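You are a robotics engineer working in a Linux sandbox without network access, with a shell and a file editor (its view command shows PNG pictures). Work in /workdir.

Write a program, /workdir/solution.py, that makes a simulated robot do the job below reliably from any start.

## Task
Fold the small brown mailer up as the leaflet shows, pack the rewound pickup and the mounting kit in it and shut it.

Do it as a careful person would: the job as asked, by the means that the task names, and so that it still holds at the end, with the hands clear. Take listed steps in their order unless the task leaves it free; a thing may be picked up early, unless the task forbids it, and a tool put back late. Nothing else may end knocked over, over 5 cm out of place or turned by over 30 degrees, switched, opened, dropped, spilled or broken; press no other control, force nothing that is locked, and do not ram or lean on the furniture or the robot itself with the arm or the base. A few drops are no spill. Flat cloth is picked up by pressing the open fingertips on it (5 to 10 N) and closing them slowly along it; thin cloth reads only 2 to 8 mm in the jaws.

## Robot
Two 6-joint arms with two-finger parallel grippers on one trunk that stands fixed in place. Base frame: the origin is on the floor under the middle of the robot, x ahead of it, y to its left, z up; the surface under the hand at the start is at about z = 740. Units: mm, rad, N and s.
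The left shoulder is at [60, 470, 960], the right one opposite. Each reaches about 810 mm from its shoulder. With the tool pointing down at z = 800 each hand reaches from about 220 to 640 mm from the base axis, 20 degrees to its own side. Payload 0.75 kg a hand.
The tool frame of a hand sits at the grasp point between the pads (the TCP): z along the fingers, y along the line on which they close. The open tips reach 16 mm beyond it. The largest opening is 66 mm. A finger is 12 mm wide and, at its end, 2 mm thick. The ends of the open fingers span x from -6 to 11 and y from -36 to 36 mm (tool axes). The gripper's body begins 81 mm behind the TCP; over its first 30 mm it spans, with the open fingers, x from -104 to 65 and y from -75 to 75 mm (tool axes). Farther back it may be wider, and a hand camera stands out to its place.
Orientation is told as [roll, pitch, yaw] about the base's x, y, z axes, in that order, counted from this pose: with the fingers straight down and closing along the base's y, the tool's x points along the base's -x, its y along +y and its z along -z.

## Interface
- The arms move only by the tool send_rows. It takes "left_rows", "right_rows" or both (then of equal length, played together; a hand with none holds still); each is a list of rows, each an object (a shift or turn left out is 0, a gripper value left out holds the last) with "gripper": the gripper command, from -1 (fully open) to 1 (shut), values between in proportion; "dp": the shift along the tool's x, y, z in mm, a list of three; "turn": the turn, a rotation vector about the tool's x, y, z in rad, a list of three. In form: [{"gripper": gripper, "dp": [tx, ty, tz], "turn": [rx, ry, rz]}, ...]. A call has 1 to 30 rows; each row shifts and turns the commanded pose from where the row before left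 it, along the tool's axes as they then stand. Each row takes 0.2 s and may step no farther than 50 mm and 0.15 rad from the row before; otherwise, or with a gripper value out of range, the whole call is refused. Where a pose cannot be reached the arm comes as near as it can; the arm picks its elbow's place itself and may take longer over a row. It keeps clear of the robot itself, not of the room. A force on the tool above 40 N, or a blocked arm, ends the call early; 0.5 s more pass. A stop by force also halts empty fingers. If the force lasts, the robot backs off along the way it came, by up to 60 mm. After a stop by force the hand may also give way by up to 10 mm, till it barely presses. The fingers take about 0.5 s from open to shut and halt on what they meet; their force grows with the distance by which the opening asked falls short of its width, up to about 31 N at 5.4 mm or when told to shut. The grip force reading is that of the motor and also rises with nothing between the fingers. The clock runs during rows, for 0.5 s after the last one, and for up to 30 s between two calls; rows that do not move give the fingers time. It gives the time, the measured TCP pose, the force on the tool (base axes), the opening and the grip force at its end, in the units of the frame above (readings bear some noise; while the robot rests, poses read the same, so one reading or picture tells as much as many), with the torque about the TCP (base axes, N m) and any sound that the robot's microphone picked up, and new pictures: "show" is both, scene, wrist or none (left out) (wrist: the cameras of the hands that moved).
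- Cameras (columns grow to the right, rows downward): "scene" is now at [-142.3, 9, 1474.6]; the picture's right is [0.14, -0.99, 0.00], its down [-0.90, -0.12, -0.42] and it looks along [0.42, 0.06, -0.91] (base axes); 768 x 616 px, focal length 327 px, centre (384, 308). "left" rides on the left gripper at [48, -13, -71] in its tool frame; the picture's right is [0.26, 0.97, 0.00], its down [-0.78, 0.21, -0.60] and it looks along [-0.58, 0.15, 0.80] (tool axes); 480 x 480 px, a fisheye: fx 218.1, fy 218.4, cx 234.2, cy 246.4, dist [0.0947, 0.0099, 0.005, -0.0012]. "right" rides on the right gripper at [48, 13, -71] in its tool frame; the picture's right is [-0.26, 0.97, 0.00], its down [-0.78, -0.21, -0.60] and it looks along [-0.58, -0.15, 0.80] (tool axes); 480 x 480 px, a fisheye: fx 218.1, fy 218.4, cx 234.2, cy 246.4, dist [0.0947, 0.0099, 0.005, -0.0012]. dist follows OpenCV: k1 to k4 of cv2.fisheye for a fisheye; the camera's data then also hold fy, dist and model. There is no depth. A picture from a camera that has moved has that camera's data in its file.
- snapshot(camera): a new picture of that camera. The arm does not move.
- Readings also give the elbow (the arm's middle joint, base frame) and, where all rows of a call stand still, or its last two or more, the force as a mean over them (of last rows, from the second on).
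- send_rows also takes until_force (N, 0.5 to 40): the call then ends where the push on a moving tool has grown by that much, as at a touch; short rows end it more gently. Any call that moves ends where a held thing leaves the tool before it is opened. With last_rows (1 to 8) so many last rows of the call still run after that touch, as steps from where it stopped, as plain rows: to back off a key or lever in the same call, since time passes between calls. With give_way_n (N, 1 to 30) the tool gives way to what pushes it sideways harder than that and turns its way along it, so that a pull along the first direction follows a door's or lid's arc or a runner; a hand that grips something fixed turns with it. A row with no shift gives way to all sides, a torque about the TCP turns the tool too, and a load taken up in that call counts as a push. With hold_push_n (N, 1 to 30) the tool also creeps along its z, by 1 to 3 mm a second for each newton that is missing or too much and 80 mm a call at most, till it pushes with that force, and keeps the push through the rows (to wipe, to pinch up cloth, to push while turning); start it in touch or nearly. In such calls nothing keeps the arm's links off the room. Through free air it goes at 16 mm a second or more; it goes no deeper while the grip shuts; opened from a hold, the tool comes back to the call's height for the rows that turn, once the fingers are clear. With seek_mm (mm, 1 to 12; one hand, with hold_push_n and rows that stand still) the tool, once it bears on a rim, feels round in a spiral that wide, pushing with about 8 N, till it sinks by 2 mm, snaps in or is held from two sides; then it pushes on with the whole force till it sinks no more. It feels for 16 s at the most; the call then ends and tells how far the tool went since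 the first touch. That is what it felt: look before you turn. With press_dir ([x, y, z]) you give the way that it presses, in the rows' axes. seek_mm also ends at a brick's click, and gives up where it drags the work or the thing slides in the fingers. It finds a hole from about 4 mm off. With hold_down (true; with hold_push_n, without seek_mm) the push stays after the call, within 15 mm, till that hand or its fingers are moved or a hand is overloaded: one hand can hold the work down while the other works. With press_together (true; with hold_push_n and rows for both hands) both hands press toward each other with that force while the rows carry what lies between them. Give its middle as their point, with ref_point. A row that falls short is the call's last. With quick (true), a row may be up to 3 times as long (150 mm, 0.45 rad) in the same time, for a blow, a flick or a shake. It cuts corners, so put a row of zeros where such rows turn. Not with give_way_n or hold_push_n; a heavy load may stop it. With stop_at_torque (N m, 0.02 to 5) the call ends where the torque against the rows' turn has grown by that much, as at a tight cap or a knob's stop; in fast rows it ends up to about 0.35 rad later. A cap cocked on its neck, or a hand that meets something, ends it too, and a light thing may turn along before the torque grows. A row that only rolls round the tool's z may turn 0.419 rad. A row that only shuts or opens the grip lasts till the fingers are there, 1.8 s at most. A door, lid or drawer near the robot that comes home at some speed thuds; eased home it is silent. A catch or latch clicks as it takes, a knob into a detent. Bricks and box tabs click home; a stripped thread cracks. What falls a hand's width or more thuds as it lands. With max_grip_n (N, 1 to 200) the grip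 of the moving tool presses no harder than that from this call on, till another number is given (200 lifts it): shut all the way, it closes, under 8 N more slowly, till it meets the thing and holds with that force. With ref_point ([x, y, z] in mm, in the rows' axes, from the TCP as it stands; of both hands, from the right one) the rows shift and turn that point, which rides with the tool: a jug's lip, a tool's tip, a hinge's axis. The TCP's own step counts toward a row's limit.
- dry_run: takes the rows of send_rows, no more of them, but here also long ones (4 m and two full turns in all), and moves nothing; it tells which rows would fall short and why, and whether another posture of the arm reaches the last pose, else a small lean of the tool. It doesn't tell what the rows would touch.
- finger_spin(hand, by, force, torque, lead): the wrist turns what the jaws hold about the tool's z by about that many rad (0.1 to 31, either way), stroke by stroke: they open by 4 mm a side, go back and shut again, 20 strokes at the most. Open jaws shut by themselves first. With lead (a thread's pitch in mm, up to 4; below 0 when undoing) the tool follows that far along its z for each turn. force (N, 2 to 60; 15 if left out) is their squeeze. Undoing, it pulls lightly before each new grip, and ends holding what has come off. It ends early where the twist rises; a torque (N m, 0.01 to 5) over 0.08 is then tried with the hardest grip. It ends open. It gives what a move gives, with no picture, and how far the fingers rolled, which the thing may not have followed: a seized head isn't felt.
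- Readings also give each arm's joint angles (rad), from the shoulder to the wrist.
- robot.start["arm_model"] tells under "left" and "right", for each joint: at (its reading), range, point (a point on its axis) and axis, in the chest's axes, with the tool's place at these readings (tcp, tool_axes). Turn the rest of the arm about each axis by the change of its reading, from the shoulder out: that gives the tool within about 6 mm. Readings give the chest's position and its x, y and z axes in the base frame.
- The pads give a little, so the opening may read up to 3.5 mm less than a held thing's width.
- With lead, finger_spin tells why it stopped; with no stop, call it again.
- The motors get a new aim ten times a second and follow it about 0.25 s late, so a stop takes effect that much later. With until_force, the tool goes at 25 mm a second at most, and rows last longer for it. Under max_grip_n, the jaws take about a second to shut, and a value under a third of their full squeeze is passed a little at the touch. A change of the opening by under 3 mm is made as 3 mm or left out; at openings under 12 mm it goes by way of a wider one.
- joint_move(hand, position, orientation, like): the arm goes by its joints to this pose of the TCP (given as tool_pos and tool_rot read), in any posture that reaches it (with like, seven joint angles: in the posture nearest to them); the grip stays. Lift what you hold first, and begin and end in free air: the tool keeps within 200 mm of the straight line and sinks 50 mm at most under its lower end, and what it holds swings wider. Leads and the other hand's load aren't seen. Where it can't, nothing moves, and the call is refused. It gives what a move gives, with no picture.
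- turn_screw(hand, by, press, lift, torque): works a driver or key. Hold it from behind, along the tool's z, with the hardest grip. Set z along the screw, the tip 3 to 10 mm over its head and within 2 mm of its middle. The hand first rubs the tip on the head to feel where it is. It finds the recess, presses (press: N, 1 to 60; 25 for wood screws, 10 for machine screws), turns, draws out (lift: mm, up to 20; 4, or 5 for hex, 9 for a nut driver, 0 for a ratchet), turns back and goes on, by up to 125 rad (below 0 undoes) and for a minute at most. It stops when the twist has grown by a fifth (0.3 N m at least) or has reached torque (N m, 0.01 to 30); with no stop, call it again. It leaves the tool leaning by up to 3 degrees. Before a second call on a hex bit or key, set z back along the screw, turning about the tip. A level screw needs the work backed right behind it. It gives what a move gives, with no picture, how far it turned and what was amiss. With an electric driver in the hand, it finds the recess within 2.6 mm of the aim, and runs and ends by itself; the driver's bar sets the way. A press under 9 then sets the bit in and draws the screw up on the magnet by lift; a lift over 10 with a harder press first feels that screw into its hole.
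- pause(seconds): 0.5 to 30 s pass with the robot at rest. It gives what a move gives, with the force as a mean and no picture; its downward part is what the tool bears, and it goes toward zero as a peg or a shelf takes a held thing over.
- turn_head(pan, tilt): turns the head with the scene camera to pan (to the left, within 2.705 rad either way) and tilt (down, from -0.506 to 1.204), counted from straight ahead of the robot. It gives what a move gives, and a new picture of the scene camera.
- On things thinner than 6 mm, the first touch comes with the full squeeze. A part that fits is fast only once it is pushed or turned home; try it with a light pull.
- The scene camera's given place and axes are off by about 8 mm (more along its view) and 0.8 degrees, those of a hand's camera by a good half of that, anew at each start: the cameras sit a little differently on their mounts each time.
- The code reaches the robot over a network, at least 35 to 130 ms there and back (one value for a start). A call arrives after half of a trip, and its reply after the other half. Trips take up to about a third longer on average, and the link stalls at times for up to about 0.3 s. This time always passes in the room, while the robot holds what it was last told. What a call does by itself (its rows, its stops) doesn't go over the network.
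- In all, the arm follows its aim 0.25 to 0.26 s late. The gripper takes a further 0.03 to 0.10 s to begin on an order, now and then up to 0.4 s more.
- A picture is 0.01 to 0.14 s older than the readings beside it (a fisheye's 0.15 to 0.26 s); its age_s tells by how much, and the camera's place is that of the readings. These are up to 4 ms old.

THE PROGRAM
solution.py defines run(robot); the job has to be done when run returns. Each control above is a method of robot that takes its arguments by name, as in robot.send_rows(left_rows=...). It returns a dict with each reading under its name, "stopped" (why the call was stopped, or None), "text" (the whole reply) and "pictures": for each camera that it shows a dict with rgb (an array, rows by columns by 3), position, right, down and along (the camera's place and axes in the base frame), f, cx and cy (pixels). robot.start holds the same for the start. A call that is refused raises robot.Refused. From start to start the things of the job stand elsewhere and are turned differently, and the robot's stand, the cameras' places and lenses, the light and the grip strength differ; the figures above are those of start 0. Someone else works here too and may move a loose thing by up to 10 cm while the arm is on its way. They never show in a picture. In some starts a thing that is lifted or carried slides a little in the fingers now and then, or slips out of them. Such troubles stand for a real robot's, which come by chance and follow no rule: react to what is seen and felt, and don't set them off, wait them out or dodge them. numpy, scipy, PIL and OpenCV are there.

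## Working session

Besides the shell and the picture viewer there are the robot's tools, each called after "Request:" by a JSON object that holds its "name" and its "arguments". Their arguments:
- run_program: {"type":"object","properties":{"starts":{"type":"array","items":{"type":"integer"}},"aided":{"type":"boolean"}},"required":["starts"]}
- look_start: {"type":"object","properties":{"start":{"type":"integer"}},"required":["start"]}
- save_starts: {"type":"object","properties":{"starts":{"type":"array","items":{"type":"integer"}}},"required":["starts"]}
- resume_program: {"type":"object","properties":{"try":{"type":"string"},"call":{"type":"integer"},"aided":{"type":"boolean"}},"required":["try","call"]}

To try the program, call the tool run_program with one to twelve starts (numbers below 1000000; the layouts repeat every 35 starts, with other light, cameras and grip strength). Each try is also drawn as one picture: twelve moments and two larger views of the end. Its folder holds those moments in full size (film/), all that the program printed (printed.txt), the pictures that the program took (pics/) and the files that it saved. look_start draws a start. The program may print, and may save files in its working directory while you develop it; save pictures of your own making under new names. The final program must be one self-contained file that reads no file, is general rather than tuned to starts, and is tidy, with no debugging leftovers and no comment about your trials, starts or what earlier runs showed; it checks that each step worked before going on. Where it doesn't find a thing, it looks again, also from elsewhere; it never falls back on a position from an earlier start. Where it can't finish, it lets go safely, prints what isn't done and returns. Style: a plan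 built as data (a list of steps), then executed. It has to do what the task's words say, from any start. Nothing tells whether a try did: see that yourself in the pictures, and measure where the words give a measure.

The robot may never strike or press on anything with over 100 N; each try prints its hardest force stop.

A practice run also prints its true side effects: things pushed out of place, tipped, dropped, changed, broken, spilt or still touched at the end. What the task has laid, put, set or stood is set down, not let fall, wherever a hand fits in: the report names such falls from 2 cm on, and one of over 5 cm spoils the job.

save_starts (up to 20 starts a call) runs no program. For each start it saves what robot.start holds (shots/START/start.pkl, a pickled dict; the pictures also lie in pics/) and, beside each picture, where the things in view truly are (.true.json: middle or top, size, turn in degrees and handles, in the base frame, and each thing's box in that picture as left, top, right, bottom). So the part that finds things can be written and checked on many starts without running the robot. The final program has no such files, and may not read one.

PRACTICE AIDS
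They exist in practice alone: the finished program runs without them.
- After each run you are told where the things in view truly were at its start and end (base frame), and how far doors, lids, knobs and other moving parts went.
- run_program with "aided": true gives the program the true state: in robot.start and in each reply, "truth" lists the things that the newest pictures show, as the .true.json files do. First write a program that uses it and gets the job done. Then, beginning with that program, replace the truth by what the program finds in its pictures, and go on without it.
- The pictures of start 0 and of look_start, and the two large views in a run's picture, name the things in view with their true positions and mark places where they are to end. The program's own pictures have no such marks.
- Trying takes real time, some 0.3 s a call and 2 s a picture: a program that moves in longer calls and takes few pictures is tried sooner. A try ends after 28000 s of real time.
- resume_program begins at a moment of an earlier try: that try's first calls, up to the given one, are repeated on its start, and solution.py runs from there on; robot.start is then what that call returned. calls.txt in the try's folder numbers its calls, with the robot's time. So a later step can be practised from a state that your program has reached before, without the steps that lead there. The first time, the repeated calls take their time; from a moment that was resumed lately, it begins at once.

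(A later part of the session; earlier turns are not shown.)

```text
truly, at the start (base frame, mm): small brown mailer middle [347.0, 172.0, 741.0], turned -82.0 degrees; rewound pickup middle [444.0, -155.0, 756.0], turned 103.0 degrees; small brown mailer inside top [351.0, 172.0, 743.0], turned -82.0 degrees; mounting kit middle [364.0, -173.0, 756.0], turned 103.0 degrees; order board middle [401.0, -165.0, 744.0], turned 103.0 degrees; small brown mailer back wall middle [427.0, 183.0, 741.0], turned to -0.0 degrees (shut 90.0, open 0.0); small brown mailer right inner wall middle [371.0, -4.0, 741.0], turned to -0.0 degrees (shut 90.0, open 0.0); small brown mailer left outer wall middle [331.0, 284.0, 741.0], turned to -0.0 degrees (shut 90.0, open 0.0); small brown mailer left back ear middle [412.0, 284.0, 741.0], turned to 0.0 degrees (shut 90.0, open 0.0); small brown mailer right wall top middle [366.0, 27.0, 741.0], turned to -0.0 degrees (shut 90.0, open 0.0); small brown mailer front wall middle [267.0, 161.0, 741.0], turned to 0.0 degrees (shut 90.0, open 0.0); small brown mailer left wall top middle [327.0, 316.0, 741.0], turned to -0.0 degrees (shut 90.0, open 0.0); small brown mailer right back ear middle [439.0, 81.0, 741.0], turned to 0.0 degrees (shut 90.0, open 0.0); small brown mailer right outer wall middle [362.0, 60.0, 741.0], turned to -0.0 degrees (shut 90.0, open 0.0); small brown mailer left front ear middle [254.0, 262.0, 741.0], turned to -0.0 degrees (shut 90.0, open 0.0); small brown mailer lid middle [506.0, 194.0, 741.0], turned to -0.0 degrees (shut 90.0, open 0.0)
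truly, at the end (base frame, mm): order board middle [403.0, -173.0, 744.0], turned 103.0 degrees; small brown mailer left wall top middle [366.0, 130.0, 801.0], turned to 85.6 degrees (shut 90.0, open 0.0); red band t-shirt middle [677.0, -423.0, 777.0], its own corners (two of the hem, then the upper outer ends) [[736.0, -397.0, 741.0], [686.0, -444.0, 741.0], [572.0, -411.0, 745.0], [651.0, -382.0, 741.0]], the middle of its top edge [665.0, -409.0, 816.0], 16% lying open; small brown mailer left outer wall middle [366.0, 134.0, 771.0], turned to 89.5 degrees (shut 90.0, open 0.0); small brown mailer left inner wall middle [366.0, 127.0, 772.0], turned to 93.7 degrees (shut 90.0, open 0.0)
truly, parts that move: small brown mailer back wall turns from 90 (shut) to 0 (open) degrees: -0 at the start, -0 to 146.2 on the way, 91.1 at the end; small brown mailer right inner wall turns from 90 (shut) to 0 (open) degrees: -0 at the start, -0 to 109 on the way, 94.1 at the end; small brown mailer left outer wall turns from 90 (shut) to 0 (open) degrees: -0 at the start, -0 to 91 on the way, 89.5 at the end; small brown mailer left back ear turns from 90 (shut) to 0 (open) degrees: 0 at the start, -37.4 to 143.2 on the way, 89.5 at the end; small brown mailer right wall top turns from 90 (shut) to 0 (open) degrees: -0 at the start, -0.6 to 98.3 on the way, 85.2 at the end; small brown mailer front wall turns from 90 (shut) to 0 (open) degrees: 0 at the start, 0 to 146.6 on the way, 89.3 at the end; small brown mailer left wall top turns from 90 (shut) to 0 (open) degrees: -0 at the start, -0 to 91.9 on the way, 85.6 at the end; small brown mailer right back ear turns from 90 (shut) to 0 (open) degrees: 0 at the start, -27 to 144.8 on the way, 89.5 at the end

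start 68: the program ran to its end; ended at 715 s after 430 calls; force stops 3, the hardest at 59 N; side effects: parcel goods was pushed out of place; picture: runs/068_start68/film.png
truly, at the start (base frame, mm): small brown mailer middle [274.0, 107.0, 741.0], turned -83.0 degrees; rewound pickup middle [401.0, -282.0, 756.0], turned 98.0 degrees; small brown mailer inside top [277.0, 108.0, 743.0], turned -83.0 degrees; mounting kit middle [320.0, -293.0, 756.0], turned 98.0 degrees; small brown mailer back wall middle [354.0, 118.0, 741.0], turned to -0.0 degrees (shut 90.0, open 0.0); small brown mailer right back ear middle [365.0, 16.0, 741.0], turned to 0.0 degrees (shut 90.0, open 0.0); small brown mailer lid middle [433.0, 128.0, 741.0], turned to -0.0 degrees (shut 90.0, open 0.0); small brown mailer right outer wall middle [288.0, -5.0, 741.0], turned to -0.0 degrees (shut 90.0, open 0.0); small brown mailer right lid wing middle [445.0, 35.0, 741.0], turned to 0.0 degrees (shut 90.0, open 0.0); small brown mailer left back ear middle [340.0, 219.0, 741.0], turned to 0.0 degrees (shut 90.0, open 0.0); small brown mailer right wall top middle [292.0, -37.0, 741.0], turned to -0.0 degrees (shut 90.0, open 0.0); small brown mailer front wall middle [194.0, 97.0, 741.0], turned to 0.0 degrees (shut 90.0, open 0.0); small brown mailer left lid wing middle [421.0, 220.0, 741.0], turned to 0.0 degrees (shut 90.0, open 0.0); small brown mailer left outer wall middle [259.0, 219.0, 741.0], turned to -0.0 degrees (shut 90.0, open 0.0); order board middle [357.0, -288.0, 744.0], turned 98.0 degrees; small brown mailer right front ear middle [207.0, -4.0, 741.0], turned to -0.0 degrees (shut 90.0, open 0.0)
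truly, at the end (base frame, mm): small brown mailer middle [380.0, 17.0, 742.0], turned -87.0 degrees; rewound pickup middle [441.0, -339.0, 756.0], turned 98.0 degrees; small brown mailer inside top [384.0, 17.0, 743.0], turned -87.0 degrees; mounting kit middle [360.0, -351.0, 756.0], turned 98.0 degrees; small brown mailer left wall top middle [373.0, 137.0, 790.0], turned to 48.4 degrees (shut 90.0, open 0.0); small brown mailer left inner wall middle [374.0, 116.0, 813.0], turned to 37.8 degrees (shut 90.0, open 0.0); small brown mailer right inner wall middle [390.0, -161.0, 742.0], turned to 0.1 degrees (shut 90.0, open 0.0); small brown mailer right wall top middle [388.0, -129.0, 741.0], turned to -0.0 degrees (shut 90.0, open 0.0); small brown mailer left outer wall middle [374.0, 119.0, 764.0], turned to 50.2 degrees (shut 90.0, open 0.0); small brown mailer left lid wing middle [438.0, 114.0, 850.0], turned to -1.5 degrees (shut 90.0, open 0.0); small brown mailer right lid wing middle [449.0, -73.0, 850.0], turned to -0.8 degrees (shut 90.0, open 0.0); small brown mailer right outer wall middle [386.0, -96.0, 742.0], turned to -0.0 degrees (shut 90.0, open 0.0); small brown mailer right front ear middle [326.0, -88.0, 769.0], turned to -14.4 degrees (shut 90.0, open 0.0); small brown mailer right back ear middle [445.0, -81.0, 769.0], turned to -12.9 degrees (shut 90.0, open 0.0); small brown mailer left back ear middle [407.0, 100.0, 772.0], turned to 86.0 degrees (shut 90.0, open 0.0); small brown mailer left front ear middle [343.0, 97.0, 771.0], turned to 85.0 degrees (shut 90.0, open 0.0)
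truly, parts that move: small brown mailer back wall turns from 90 (shut) to 0 (open) degrees: -0 at the start, -0 to 146.4 on the way, 84.1 at the end; small brown mailer right back ear turns from 90 (shut) to 0 (open) degrees: 0 at the start, -28.2 to 0.6 on the way, -12.9 at the end; small brown mailer lid turns from 90 (shut) to 0 (open) degrees: -0 at the start, -0.3 to 5.2 on the way, -0.2 at the end; small brown mailer right outer wall turns from 90 (shut) to 0 (open) degrees: -0 at the start, -9.9 to 0.8 on the way, -0 at the end; small brown mailer right lid wing turns from 90 (shut) to 0 (open) degrees: 0 at the start, -0.9 to 0 on the way, -0.8 at the end; small brown mailer left back ear turns from 90 (shut) to 0 (open) degrees: 0 at the start, -39.2 to 145.1 on the way, 86 at the end; small brown mailer right wall top turns from 90 (shut) to 0 (open) degrees: -0 at the start, -0 to 7.6 on the way, -0 at the end; small brown mailer front wall turns from 90 (shut) to 0 (open) degrees: 0 at the start, 0 to 147.2 on the way, 85 at the end

start 69: the program ran to its end; ended at 1178 s after 637 calls; force stops 0; side effects: none; picture: runs/068_start69/film.png
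truly, at the start (base frame, mm): small brown mailer middle [287.0, 180.0, 741.0], turned -66.0 degrees; rewound pickup middle [351.0, -185.0, 756.0], turned 3.0 degrees; small brown mailer inside top [291.0, 181.0, 743.0], turned -66.0 degrees; mounting kit middle [347.0, -103.0, 756.0], turned 3.0 degrees; order board middle [349.0, -141.0, 744.0], turned 3.0 degrees; small brown mailer right inner wall middle [360.0, 18.0, 741.0], turned to -0.0 degrees (shut 90.0, open 0.0); small brown mailer right front ear middle [257.0, 54.0, 741.0], turned to -0.0 degrees (shut 90.0, open 0.0); small brown mailer right wall top middle [347.0, 47.0, 741.0], turned to -0.0 degrees (shut 90.0, open 0.0); small brown mailer lid middle [434.0, 246.0, 741.0], turned to -0.0 degrees (shut 90.0, open 0.0); small brown mailer left lid wing middle [395.0, 331.0, 741.0], turned to 0.0 degrees (shut 90.0, open 0.0); small brown mailer tuck flap middle [502.0, 277.0, 741.0], turned to -0.0 degrees (shut 90.0, open 0.0); small brown mailer right outer wall middle [334.0, 77.0, 741.0], turned to -0.0 degrees (shut 90.0, open 0.0); small brown mailer back wall middle [361.0, 213.0, 741.0], turned to -0.0 degrees (shut 90.0, open 0.0); small brown mailer left back ear middle [318.0, 306.0, 741.0], turned to 0.0 degrees (shut 90.0, open 0.0); small brown mailer right lid wing middle [472.0, 161.0, 741.0], turned to 0.0 degrees (shut 90.0, open 0.0); small brown mailer right back ear middle [402.0, 119.0, 741.0], turned to 0.0 degrees (shut 90.0, open 0.0)
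truly, at the end (base frame, mm): small brown mailer inside top [374.0, 75.0, 743.0], turned -92.0 degrees; small brown mailer left wall top middle [372.0, 155.0, 801.0], turned to 86.3 degrees (shut 90.0, open 0.0); small brown mailer left outer wall middle [372.0, 159.0, 771.0], turned to 89.5 degrees (shut 90.0, open 0.0); small brown mailer left inner wall middle [372.0, 152.0, 772.0], turned to 93.0 degrees (shut 90.0, open 0.0); red band t-shirt middle [627.0, -323.0, 777.0], its own corners (two of the hem, then the upper outer ends) [[686.0, -297.0, 741.0], [636.0, -344.0, 741.0], [522.0, -311.0, 745.0], [601.0, -282.0, 741.0]], the middle of its top edge [615.0, -309.0, 816.0], 16% lying open; order board middle [352.0, -141.0, 744.0], turned 3.0 degrees; small brown mailer lid middle [370.0, 75.0, 798.0], turned to 91.5 degrees (shut 90.0, open 0.0); small brown mailer front wall middle [318.0, 77.0, 771.0], turned to 89.3 degrees (shut 90.0, open 0.0)
truly, parts that move: small brown mailer right inner wall turns from 90 (shut) to 0 (open) degrees: -0 at the start, -0 to 100.9 on the way, 94.5 at the end; small brown mailer right front ear turns from 90 (shut) to 0 (open) degrees: -0 at the start, -29.3 to 140.5 on the way, 89.4 at the end; small brown mailer right wall top turns from 90 (shut) to 0 (open) degrees: -0 at the start, -0.6 to 98.8 on the way, 84.8 at the end; small brown mailer lid turns from 90 (shut) to 0 (open) degrees: -0 at the start, -3.5 to 91.5 on the way, 91.5 at the end; small brown mailer left lid wing turns from 90 (shut) to 0 (open) degrees: 0 at the start, 0 to 154 on the way, 91.7 at the end; small brown mailer tuck flap turns from 90 (shut) to 0 (open) degrees: -0 at the start, -0 to 105.2 on the way, 88 at the end; small brown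 mailer right outer wall turns from 90 (shut) to 0 (open) degrees: -0 at the start, -5.5 to 90.6 on the way, 89.5 at the end; small brown mailer back wall turns from 90 (shut) to 0 (open) degrees: -0 at the start, -0 to 145.9 on the way, 91.1 at the end

start 70: the program ran to its end; ended at 1177 s after 643 calls; force stops 0; side effects: none; picture: runs/068_start70/film.png
truly, at the start (base frame, mm): small brown mailer middle [365.0, 230.0, 741.0], turned -84.0 degrees; rewound pickup middle [447.0, -158.0, 756.0], turned 76.0 degrees; small brown mailer inside top [369.0, 231.0, 743.0], turned -84.0 degrees; mounting kit middle [368.0, -138.0, 756.0], turned 76.0 degrees; small brown mailer left outer wall middle [353.0, 343.0, 741.0], turned to -0.0 degrees (shut 90.0, open 0.0); small brown mailer left back ear middle [433.0, 341.0, 741.0], turned to 0.0 degrees (shut 90.0, open 0.0); small brown mailer left wall top middle [349.0, 375.0, 741.0], turned to -0.0 degrees (shut 90.0, open 0.0); small brown mailer left inner wall middle [345.0, 407.0, 741.0], turned to -0.0 degrees (shut 90.0, open 0.0); small brown mailer left front ear middle [275.0, 323.0, 741.0], turned to -0.0 degrees (shut 90.0, open 0.0); small brown mailer back wall middle [446.0, 239.0, 741.0], turned to -0.0 degrees (shut 90.0, open 0.0); small brown mailer front wall middle [285.0, 221.0, 741.0], turned to 0.0 degrees (shut 90.0, open 0.0); small brown mailer left lid wing middle [514.0, 341.0, 741.0], turned to 0.0 degrees (shut 90.0, open 0.0); small brown mailer lid middle [525.0, 248.0, 741.0], turned to -0.0 degrees (shut 90.0, open 0.0); small brown mailer right back ear middle [456.0, 137.0, 741.0], turned to 0.0 degrees (shut 90.0, open 0.0); small brown mailer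 right outer wall middle [378.0, 118.0, 741.0], turned to -0.0 degrees (shut 90.0, open 0.0); small brown mailer right front ear middle [297.0, 120.0, 741.0], turned to -0.0 degrees (shut 90.0, open 0.0)
truly, at the end (base frame, mm): small brown mailer inside top [366.0, 72.0, 743.0], turned -90.0 degrees; small brown mailer left wall top middle [362.0, 152.0, 801.0], turned to 81.1 degrees (shut 90.0, open 0.0); small brown mailer left outer wall middle [362.0, 155.0, 771.0], turned to 89.6 degrees (shut 90.0, open 0.0); small brown mailer left inner wall middle [362.0, 148.0, 773.0], turned to 98.1 degrees (shut 90.0, open 0.0); order board middle [412.0, -146.0, 744.0], turned 76.0 degrees; red band t-shirt middle [677.0, -323.0, 777.0], its own corners (two of the hem, then the upper outer ends) [[736.0, -297.0, 741.0], [686.0, -344.0, 741.0], [572.0, -311.0, 745.0], [651.0, -282.0, 741.0]], the middle of its top edge [665.0, -309.0, 816.0], 16% lying open; small brown mailer lid middle [362.0, 72.0, 798.0], turned to 91.5 degrees (shut 90.0, open 0.0)
truly, parts that move: small brown mailer left outer wall turns from 90 (shut) to 0 (open) degrees: -0 at the start, -0 to 90.7 on the way, 89.6 at the end; small brown mailer left back ear turns from 90 (shut) to 0 (open) degrees: 0 at the start, -38 to 143.6 on the way, 89.5 at the end; small brown mailer left wall top turns from 90 (shut) to 0 (open) degrees: -0 at the start, -0 to 93.4 on the way, 81.1 at the end; small brown mailer left inner wall turns from 90 (shut) to 0 (open) degrees: -0 at the start, -0 to 100.8 on the way, 98.1 at the end; small brown mailer left front ear turns from 90 (shut) to 0 (open) degrees: -0 at the start, -39.1 to 140.1 on the way, 89.4 at the end; small brown mailer back wall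 turns from 90 (shut) to 0 (open) degrees: -0 at the start, -0 to 146.1 on the way, 91.1 at the end; small brown mailer front wall turns from 90 (shut) to 0 (open) degrees: 0 at the start, 0 to 146.9 on the way, 89.3 at the end; small brown mailer left lid wing turns from 90 (shut) to 0 (open) degrees: 0 at the start, 0 to 153.1 on the way, 91 at the end

start 71: the program ran to its end; ended at 1279 s after 704 calls; force stops 1, the hardest at 40 N; side effects: none; picture: runs/068_start71/film.png
truly, at the start (base frame, mm): small brown mailer middle [354.0, 240.0, 741.0], turned -105.0 degrees; rewound pickup middle [405.0, -15.0, 756.0], turned 164.0 degrees; small brown mailer inside top [358.0, 239.0, 743.0], turned -105.0 degrees; mounting kit middle [383.0, -94.0, 756.0], turned 164.0 degrees; order board middle [393.0, -57.0, 744.0], turned 164.0 degrees; small brown mailer right inner wall middle [308.0, 68.0, 741.0], turned to -0.0 degrees (shut 90.0, open 0.0); small brown mailer left wall top middle [391.0, 381.0, 741.0], turned to -0.0 degrees (shut 90.0, open 0.0); small brown mailer left outer wall middle [383.0, 349.0, 741.0], turned to -0.0 degrees (shut 90.0, open 0.0); small brown mailer left inner wall middle [400.0, 412.0, 741.0], turned to -0.0 degrees (shut 90.0, open 0.0); small brown mailer left back ear middle [457.0, 318.0, 741.0], turned to 0.0 degrees (shut 90.0, open 0.0); small brown mailer right wall top middle [316.0, 99.0, 741.0], turned to -0.0 degrees (shut 90.0, open 0.0); small brown mailer left front ear middle [303.0, 359.0, 741.0], turned to -0.0 degrees (shut 90.0, open 0.0); small brown mailer right back ear middle [404.0, 121.0, 741.0], turned to 0.0 degrees (shut 90.0, open 0.0); small brown mailer right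 outer wall middle [325.0, 131.0, 741.0], turned to -0.0 degrees (shut 90.0, open 0.0); small brown mailer back wall middle [432.0, 219.0, 741.0], turned to -0.0 degrees (shut 90.0, open 0.0); small brown mailer left lid wing middle [533.0, 289.0, 741.0], turned to 0.0 degrees (shut 90.0, open 0.0)
truly, at the end (base frame, mm): small brown mailer inside top [364.0, 161.0, 743.0], turned -91.0 degrees; small brown mailer left wall top middle [362.0, 242.0, 801.0], turned to 83.4 degrees (shut 90.0, open 0.0); small brown mailer left outer wall middle [362.0, 245.0, 771.0], turned to 89.6 degrees (shut 90.0, open 0.0); small brown mailer left inner wall middle [362.0, 238.0, 773.0], turned to 95.8 degrees (shut 90.0, open 0.0); small brown mailer lid middle [361.0, 161.0, 798.0], turned to 91.5 degrees (shut 90.0, open 0.0); small brown mailer front wall middle [308.0, 163.0, 771.0], turned to 89.3 degrees (shut 90.0, open 0.0); small brown mailer right wall top middle [359.0, 81.0, 801.0], turned to 84.2 degrees (shut 90.0, open 0.0); small brown mailer right lid wing middle [360.0, 89.0, 777.0], turned to 89.6 degrees (shut 90.0, open 0.0); small brown mailer right inner wall middle [359.0, 85.0, 773.0], turned to 95.1 degrees (shut 90.0, open 0.0); red band t-shirt middle [677.0, -273.0, 777.0], its own corners (two of the hem, then the upper outer ends) [[736.0, -247.0, 741.0], [686.0, -294.0, 741.0], [572.0, -261.0, 745.0], [651.0, -232.0, 741.0]], the middle of its top edge [665.0, -259.0, 816.0], 16% lying open; small brown mailer right outer wall middle [359.0, 78.0, 771.0], turned to 89.6 degrees (shut 90.0, open 0.0)
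truly, parts that move: small brown mailer right inner wall turns from 90 (shut) to 0 (open) degrees: -0 at the start, -0 to 106.7 on the way, 95.1 at the end; small brown mailer left wall top turns from 90 (shut) to 0 (open) degrees: -0 at the start, -0.1 to 98.1 on the way, 83.4 at the end; small brown mailer left outer wall turns from 90 (shut) to 0 (open) degrees: -0 at the start, -0 to 90.7 on the way, 89.6 at the end; small brown mailer left inner wall turns from 90 (shut) to 0 (open) degrees: -0 at the start, -0 to 104.7 on the way, 95.8 at the end; small brown mailer left back ear turns from 90 (shut) to 0 (open) degrees: 0 at the start, -38.6 to 144.7 on the way, 89.5 at the end; small brown mailer right wall top turns from 90 (shut) to 0 (open) degrees: -0 at the start, -0.6 to 98 on the way, 84.2 at the end; small brown mailer left front ear turns from 90 (shut) to 0 (open) degrees: -0 at the start, -39.3 to 143.8 on the way, 89.4 at the end; small brown mailer right back ear turns from 90 (shut) to 0 (open) degrees: 0 at the start, -28 to 149.8 on the way, 89.5 at the end

start 72: the program ran to its end; ended at 1204 s after 696 calls; force stops 1, the hardest at 40 N; side effects: none; picture: runs/068_start72/film.png
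truly, at the start (base frame, mm): small brown mailer middle [355.0, 94.0, 741.0], turned -126.0 degrees; rewound pickup middle [365.0, -243.0, 756.0], turned -134.0 degrees; small brown mailer inside top [359.0, 92.0, 743.0], turned -126.0 degrees; mounting kit middle [424.0, -299.0, 756.0], turned -134.0 degrees; small brown mailer front wall middle [290.0, 141.0, 741.0], turned to 0.0 degrees (shut 90.0, open 0.0); small brown mailer right front ear middle [231.0, 58.0, 741.0], turned to -0.0 degrees (shut 90.0, open 0.0); order board middle [397.0, -273.0, 744.0], turned -134.0 degrees; small brown mailer right outer wall middle [289.0, 3.0, 741.0], turned to -0.0 degrees (shut 90.0, open 0.0); small brown mailer right wall top middle [270.0, -24.0, 741.0], turned to -0.0 degrees (shut 90.0, open 0.0); small brown mailer right inner wall middle [251.0, -50.0, 741.0], turned to -0.0 degrees (shut 90.0, open 0.0); small brown mailer right back ear middle [360.0, -36.0, 741.0], turned to 0.0 degrees (shut 90.0, open 0.0); small brown mailer back wall middle [421.0, 46.0, 741.0], turned to -0.0 degrees (shut 90.0, open 0.0); small brown mailer left front ear middle [351.0, 224.0, 741.0], turned to -0.0 degrees (shut 90.0, open 0.0); small brown mailer left outer wall middle [422.0, 185.0, 741.0], turned to -0.0 degrees (shut 90.0, open 0.0); small brown mailer right lid wing middle [430.0, -76.0, 741.0], turned to 0.0 degrees (shut 90.0, open 0.0); small brown mailer left wall top middle [441.0, 212.0, 741.0], turned to -0.0 degrees (shut 90.0, open 0.0)
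truly, at the end (base frame, mm): order board middle [399.0, -273.0, 744.0], turned -133.0 degrees; red band t-shirt middle [677.0, -473.0, 777.0], its own corners (two of the hem, then the upper outer ends) [[736.0, -447.0, 741.0], [686.0, -494.0, 741.0], [572.0, -461.0, 745.0], [651.0, -432.0, 741.0]], the middle of its top edge [665.0, -459.0, 816.0], 16% lying open; small brown mailer left wall top middle [368.0, 89.0, 801.0], turned to 86.3 degrees (shut 90.0, open 0.0); small brown mailer left outer wall middle [368.0, 92.0, 771.0], turned to 89.5 degrees (shut 90.0, open 0.0); small brown mailer left inner wall middle [368.0, 85.0, 772.0], turned to 93.0 degrees (shut 90.0, open 0.0); small brown mailer right wall top middle [362.0, -72.0, 801.0], turned to 82.1 degrees (shut 90.0, open 0.0); small brown mailer right outer wall middle [361.0, -75.0, 771.0], turned to 89.6 degrees (shut 90.0, open 0.0)
truly, parts that move: small brown mailer front wall turns from 90 (shut) to 0 (open) degrees: 0 at the start, 0 to 146.3 on the way, 89.3 at the end; small brown mailer right front ear turns from 90 (shut) to 0 (open) degrees: -0 at the start, -26.5 to 141.2 on the way, 89.4 at the end; small brown mailer right outer wall turns from 90 (shut) to 0 (open) degrees: -0 at the start, -4.4 to 90.6 on the way, 89.6 at the end; small brown mailer right wall top turns from 90 (shut) to 0 (open) degrees: -0 at the start, -0.7 to 98 on the way, 82.1 at the end; small brown mailer right inner wall turns from 90 (shut) to 0 (open) degrees: -0 at the start, -0 to 105.1 on the way, 97.2 at the end; small brown mailer right back ear turns from 90 (shut) to 0 (open) degrees: 0 at the start, -26.1 to 148.8 on the way, 89.5 at the end; small brown mailer back wall turns from 90 (shut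) to 0 (open) degrees: -0 at the start, -0 to 145.9 on the way, 91.2 at the end; small brown mailer left front ear turns from 90 (shut) to 0 (open) degrees: -0 at the start, -39.2 to 146.4 on the way, 89.4 at the end

start 73: the program ran to its end; ended at 1217 s after 704 calls; force stops 0; side effects: none; picture: runs/068_start73/film.png
truly, at the start (base frame, mm): small brown mailer middle [396.0, 228.0, 741.0], turned -124.0 degrees; rewound pickup middle [497.0, -145.0, 756.0], turned 84.0 degrees; small brown mailer inside top [400.0, 225.0, 743.0], turned -124.0 degrees; mounting kit middle [415.0, -136.0, 756.0], turned 84.0 degrees; small brown mailer front wall middle [330.0, 273.0, 741.0], turned to 0.0 degrees (shut 90.0, open 0.0); small brown mailer left front ear middle [388.0, 357.0, 741.0], turned to -0.0 degrees (shut 90.0, open 0.0); small brown mailer left outer wall middle [460.0, 321.0, 741.0], turned to -0.0 degrees (shut 90.0, open 0.0); small brown mailer left wall top middle [479.0, 348.0, 741.0], turned to -0.0 degrees (shut 90.0, open 0.0); small brown mailer right front ear middle [273.0, 188.0, 741.0], turned to -0.0 degrees (shut 90.0, open 0.0); small brown mailer left inner wall middle [497.0, 374.0, 741.0], turned to -0.0 degrees (shut 90.0, open 0.0); small brown mailer back wall middle [464.0, 182.0, 741.0], turned to -0.0 degrees (shut 90.0, open 0.0); small brown mailer left back ear middle [520.0, 267.0, 741.0], turned to 0.0 degrees (shut 90.0, open 0.0); small brown mailer right outer wall middle [333.0, 134.0, 741.0], turned to -0.0 degrees (shut 90.0, open 0.0); small brown mailer right inner wall middle [296.0, 81.0, 741.0], turned to -0.0 degrees (shut 90.0, open 0.0); small brown mailer right wall top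 middle [314.0, 107.0, 741.0], turned to -0.0 degrees (shut 90.0, open 0.0); small brown mailer right back ear middle [404.0, 98.0, 741.0], turned to 0.0 degrees (shut 90.0, open 0.0)
truly, at the end (base frame, mm): small brown mailer inside top [364.0, 77.0, 743.0], turned -90.0 degrees; small brown mailer left wall top middle [359.0, 157.0, 801.0], turned to 87.6 degrees (shut 90.0, open 0.0); small brown mailer left outer wall middle [359.0, 160.0, 771.0], turned to 89.5 degrees (shut 90.0, open 0.0); small brown mailer left inner wall middle [359.0, 153.0, 772.0], turned to 91.7 degrees (shut 90.0, open 0.0); small brown mailer left lid wing middle [361.0, 149.0, 777.0], turned to 89.9 degrees (shut 90.0, open 0.0); order board middle [452.0, -150.0, 744.0], turned 83.0 degrees; small brown mailer lid middle [360.0, 77.0, 798.0], turned to 91.5 degrees (shut 90.0, open 0.0); small brown mailer front wall middle [308.0, 76.0, 771.0], turned to 89.3 degrees (shut 90.0, open 0.0)
truly, parts that move: small brown mailer front wall turns from 90 (shut) to 0 (open) degrees: 0 at the start, 0 to 146.3 on the way, 89.3 at the end; small brown mailer left front ear turns from 90 (shut) to 0 (open) degrees: -0 at the start, -38.9 to 138.3 on the way, 89.4 at the end; small brown mailer left outer wall turns from 90 (shut) to 0 (open) degrees: -0 at the start, -0.1 to 91.2 on the way, 89.5 at the end; small brown mailer left wall top turns from 90 (shut) to 0 (open) degrees: -0 at the start, -0.1 to 92.8 on the way, 87.6 at the end; small brown mailer right front ear turns from 90 (shut) to 0 (open) degrees: -0 at the start, -27.7 to 140.2 on the way, 89.4 at the end; small brown mailer left inner wall turns from 90 (shut) to 0 (open) degrees: -0 at the start, -0 to 108.5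 on the way, 91.7 at the end; small brown mailer back wall turns from 90 (shut) to 0 (open) degrees: -0 at the start, -0 to 146 on the way, 91.1 at the end; small brown mailer left back ear turns from 90 (shut) to 0 (open) degrees: 0 at the start, -38 to 142.9 on the way, 89.5 at the end

start 74: the program ran to its end; ended at 1335 s after 729 calls; force stops 1, the hardest at 40 N; side effects: none; picture: runs/068_start74/film.png
truly, at the start (base frame, mm): small brown mailer middle [332.0, 243.0, 741.0], turned -61.0 degrees; rewound pickup middle [432.0, -97.0, 756.0], turned 75.0 degrees; small brown mailer inside top [335.0, 245.0, 743.0], turned -61.0 degrees; mounting kit middle [353.0, -76.0, 756.0], turned 75.0 degrees; order board middle [389.0, -86.0, 744.0], turned 75.0 degrees; small brown mailer right inner wall middle [417.0, 87.0, 741.0], turned to -0.0 degrees (shut 90.0, open 0.0); small brown mailer right front ear middle [311.0, 115.0, 741.0], turned to -0.0 degrees (shut 90.0, open 0.0); small brown mailer right wall top middle [401.0, 115.0, 741.0], turned to -0.0 degrees (shut 90.0, open 0.0); small brown mailer back wall middle [403.0, 282.0, 741.0], turned to -0.0 degrees (shut 90.0, open 0.0); small brown mailer right outer wall middle [386.0, 144.0, 741.0], turned to -0.0 degrees (shut 90.0, open 0.0); small brown mailer left back ear middle [352.0, 371.0, 741.0], turned to 0.0 degrees (shut 90.0, open 0.0); small brown mailer lid middle [472.0, 320.0, 741.0], turned to -0.0 degrees (shut 90.0, open 0.0); small brown mailer right back ear middle [451.0, 191.0, 741.0], turned to 0.0 degrees (shut 90.0, open 0.0); small brown mailer left outer wall middle [278.0, 342.0, 741.0], turned to -0.0 degrees (shut 90.0, open 0.0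); small brown mailer left lid wing middle [428.0, 402.0, 741.0], turned to 0.0 degrees (shut 90.0, open 0.0); small brown mailer front wall middle [261.0, 205.0, 741.0], turned to 0.0 degrees (shut 90.0, open 0.0)
truly, at the end (base frame, mm): small brown mailer inside top [373.0, 131.0, 743.0], turned -91.0 degrees; small brown mailer left wall top middle [371.0, 211.0, 801.0], turned to 83.9 degrees (shut 90.0, open 0.0); small brown mailer left outer wall middle [371.0, 215.0, 771.0], turned to 89.6 degrees (shut 90.0, open 0.0); small brown mailer left inner wall middle [371.0, 208.0, 773.0], turned to 95.3 degrees (shut 90.0, open 0.0); red band t-shirt middle [627.0, -323.0, 777.0], its own corners (two of the hem, then the upper outer ends) [[686.0, -297.0, 741.0], [636.0, -344.0, 741.0], [522.0, -311.0, 745.0], [601.0, -282.0, 741.0]], the middle of its top edge [615.0, -309.0, 816.0], 16% lying open; small brown mailer lid middle [369.0, 131.0, 798.0], turned to 91.5 degrees (shut 90.0, open 0.0); small brown mailer front wall middle [317.0, 133.0, 771.0], turned to 89.3 degrees (shut 90.0, open 0.0); order board middle [393.0, -88.0, 744.0], turned 76.0 degrees
truly, parts that move: small brown mailer right inner wall turns from 90 (shut) to 0 (open) degrees: -0 at the start, -0 to 109.7 on the way, 95.6 at the end; small brown mailer right front ear turns from 90 (shut) to 0 (open) degrees: -0 at the start, -29.8 to 140.8 on the way, 89.4 at the end; small brown mailer right wall top turns from 90 (shut) to 0 (open) degrees: -0 at the start, -0.5 to 98.1 on the way, 83.7 at the end; small brown mailer back wall turns from 90 (shut) to 0 (open) degrees: -0 at the start, -0 to 146.4 on the way, 91.1 at the end; small brown mailer right outer wall turns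 from 90 (shut) to 0 (open) degrees: -0 at the start, -6.1 to 90.6 on the way, 89.6 at the end; small brown mailer left back ear turns from 90 (shut) to 0 (open) degrees: 0 at the start, -38.5 to 143.4 on the way, 89.5 at the end; small brown mailer lid turns from 90 (shut) to 0 (open) degrees: -0 at the start, -4.1 to 91.5 on the way, 91.5 at the end; small brown mailer right back ear turns from 90 (shut) to 0 (open) degrees: 0 at the start, -28.2 to 150.5 on the way, 89.4 at the end

start 75: the program ran to its end; ended at 1191 s after 671 calls; force stops 0; side effects: none; picture: runs/068_start75/film.png
truly, at the start (base frame, mm): small brown mailer middle [289.0, 170.0, 741.0], turned -96.0 degrees; rewound pickup middle [319.0, -257.0, 756.0], turned -25.0 degrees; small brown mailer inside top [293.0, 169.0, 743.0], turned -96.0 degrees; mounting kit middle [353.0, -183.0, 756.0], turned -25.0 degrees; order board middle [337.0, -217.0, 744.0], turned -25.0 degrees; small brown mailer back wall middle [369.0, 161.0, 741.0], turned to -0.0 degrees (shut 90.0, open 0.0); small brown mailer left back ear middle [379.0, 263.0, 741.0], turned to 0.0 degrees (shut 90.0, open 0.0); small brown mailer lid middle [448.0, 152.0, 741.0], turned to -0.0 degrees (shut 90.0, open 0.0); small brown mailer left lid wing middle [458.0, 245.0, 741.0], turned to 0.0 degrees (shut 90.0, open 0.0); small brown mailer left outer wall middle [301.0, 282.0, 741.0], turned to -0.0 degrees (shut 90.0, open 0.0); small brown mailer right inner wall middle [269.0, -7.0, 741.0], turned to -0.0 degrees (shut 90.0, open 0.0); small brown mailer left wall top middle [304.0, 315.0, 741.0], turned to -0.0 degrees (shut 90.0, open 0.0); small brown mailer right back ear middle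 [357.0, 59.0, 741.0], turned to 0.0 degrees (shut 90.0, open 0.0); small brown mailer right wall top middle [273.0, 25.0, 741.0], turned to -0.0 degrees (shut 90.0, open 0.0); small brown mailer left inner wall middle [308.0, 346.0, 741.0], turned to -0.0 degrees (shut 90.0, open 0.0); small brown mailer right lid wing middle [438.0, 59.0, 741.0], turned to 0.0 degrees (shut 90.0, open 0.0)
truly, at the end (base frame, mm): order board middle [344.0, -217.0, 744.0], turned -29.0 degrees; red band t-shirt middle [627.0, -423.0, 777.0], its own corners (two of the hem, then the upper outer ends) [[686.0, -397.0, 741.0], [636.0, -444.0, 741.0], [522.0, -411.0, 745.0], [601.0, -382.0, 741.0]], the middle of its top edge [615.0, -409.0, 816.0], 16% lying open; small brown mailer left wall top middle [360.0, 91.0, 801.0], turned to 85.0 degrees (shut 90.0, open 0.0); small brown mailer left outer wall middle [360.0, 94.0, 771.0], turned to 89.5 degrees (shut 90.0, open 0.0); small brown mailer left inner wall middle [360.0, 87.0, 772.0], turned to 94.3 degrees (shut 90.0, open 0.0); blue shorts middle [664.0, 697.0, 771.0], its own corners (two of the hem, then the upper outer ends) [[631.0, 644.0, 741.0], [731.0, 605.0, 741.0], [733.0, 781.0, 741.0], [602.0, 724.0, 742.0]], the middle of its top edge [579.0, 782.0, 741.0], 20% lying open; small brown mailer right wall top middle [353.0, -69.0, 801.0], turned to 84.1 degrees (shut 90.0, open 0.0)
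truly, parts that move: small brown mailer back wall turns from 90 (shut) to 0 (open) degrees: -0 at the start, -0 to 146.1 on the way, 91.2 at the end; small brown mailer left back ear turns from 90 (shut) to 0 (open) degrees: 0 at the start, -37 to 150.2 on the way, 89.5 at the end; small brown mailer lid turns from 90 (shut) to 0 (open) degrees: -0 at the start, -2.9 to 91.5 on the way, 91.5 at the end; small brown mailer left lid wing turns from 90 (shut) to 0 (open) degrees: 0 at the start, 0 to 147.3 on the way, 89 at the end; small brown mailer left outer wall turns from 90 (shut) to 0 (open) degrees: -0 at the start, -0 to 91.2 on the way, 89.5 at the end; small brown mailer right inner wall turns from 90 (shut) to 0 (open) degrees: -0 at the start, -0 to 107.3 on the way, 95.1 at the end; small brown mailer left wall top turns from 90 (shut) to 0 (open) degrees: -0 at the start, -0 to 96.9 on the way, 85 at the end; small brown mailer right back ear turns from 90 (shut) to 0 (open) degrees: 0 at the start, -26.8 to 148.6 on the way, 89.5 at the end
```

```bash
cd /workdir; grep -E '^(XX|!!.*force|-- END)' runs/068_*/out.txt | cut -c1-220; wc -l f/*.py
```

```text
runs/068_start63/out.txt:-- END 650 t 1151.8 kit -20 4 11 0 kup 30 8 11 0
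runs/068_start64/out.txt:!! 279 raise_wall:18 stopped in row 8 (left hand): the force on the tool passed its limit at 40 N (the readings are from after the stop); the []
runs/068_start64/out.txt:XX 279 a move was stopped: stopped in row 8 (left hand): the force on the tool passed its limit at 40 N (the readings are from after the stop); the commanded pose is now the measured one
runs/068_start64/out.txt:XX 315 the wall didn't stay up
runs/068_start64/out.txt:-- END 754 t 1288.5 kit -21 8 11 0 kup 29 7 11 0
runs/068_start65/out.txt:-- END 650 t 1172.5 kit -19 5 11 0 kup 31 7 11 0
runs/068_start66/out.txt:-- END 645 t 1176.7 kit -20 9 11 0 kup 30 9 11 0
runs/068_start68/out.txt:!! 344 crease_top:19 stopped (left hand): the force on the tool passed its limit at 44 N (the readings are from after the stop); the commande []
runs/068_start68/out.txt:XX 355 the side wall is stuck
runs/068_start68/out.txt:!! 392 station:29 stopped in row 2 (left hand): the force on the tool passed its limit at 59 N (the readings are from after the stop); the []
runs/068_start68/out.txt:XX 392 a move was stopped: stopped in row 2 (left hand): the force on the tool passed its limit at 59 N (the readings are from after the stop); the commanded pose is now the measured one
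runs/068_start68/out.txt:!! 418 station:29 stopped in row 2 (left hand): the force on the tool passed its limit at 44 N (the readings are from after the stop); the []
runs/068_start68/out.txt:XX 418 a move was stopped: stopped in row 2 (left hand): the force on the tool passed its limit at 44 N (the readings are from after the stop); the commanded pose is now the measured one
runs/068_start68/out.txt:XX GAVE UP
runs/068_start69/out.txt:-- END 637 t 1178.3 kit -21 9 11 0 kup 28 7 11 0
runs/068_start70/out.txt:-- END 643 t 1176.8 kit -23 6 11 0 kup 28 7 11 0
runs/068_start71/out.txt:!! 473 crease_top:17 stopped in row 1 (right hand): the force on the tool passed its limit at 40 N (the readings are from after the stop); th []
runs/068_start71/out.txt:XX 473 a move was stopped: stopped in row 1 (right hand): the force on the tool passed its limit at 40 N (the readings are from after the stop); the commanded pose is now the measured one
runs/068_start71/out.txt:-- END 704 t 1279.2 kit -20 6 11 0 kup 26 6 11 0
runs/068_start72/out.txt:!! 471 crease_top:17 stopped in row 1 (right hand): the force on the tool passed its limit at 40 N (the readings are from after the stop); th []
runs/068_start72/out.txt:XX 471 a move was stopped: stopped in row 1 (right hand): the force on the tool passed its limit at 40 N (the readings are from after the stop); the commanded pose is now the measured one
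runs/068_start72/out.txt:-- END 696 t 1203.7 kit -23 6 11 0 kup 30 4 11 0
runs/068_start73/out.txt:-- END 704 t 1217.3 kit -19 3 11 0 kup 30 4 11 0
runs/068_start74/out.txt:!! 487 crease_top:19 stopped (right hand): the force on the tool passed its limit at 40 N (the readings are from after the stop); the command []
runs/068_start74/out.txt:XX 665 the lid didn't stay shut
runs/068_start74/out.txt:-- END 729 t 1334.9 kit -24 5 11 0 kup 30 6 11 0
runs/068_start75/out.txt:-- END 671 t 1190.5 kit -20 6 11 0 kup 28 7 11 0
  250 f/arm.py
   26 f/body.py
   31 f/cam.py
  158 f/dev.py
  100 f/job.py
  120 f/kin.py
   37 f/model.py
   72 f/plan.py
  852 f/skills.py
  304 f/track.py
 1950 total
```

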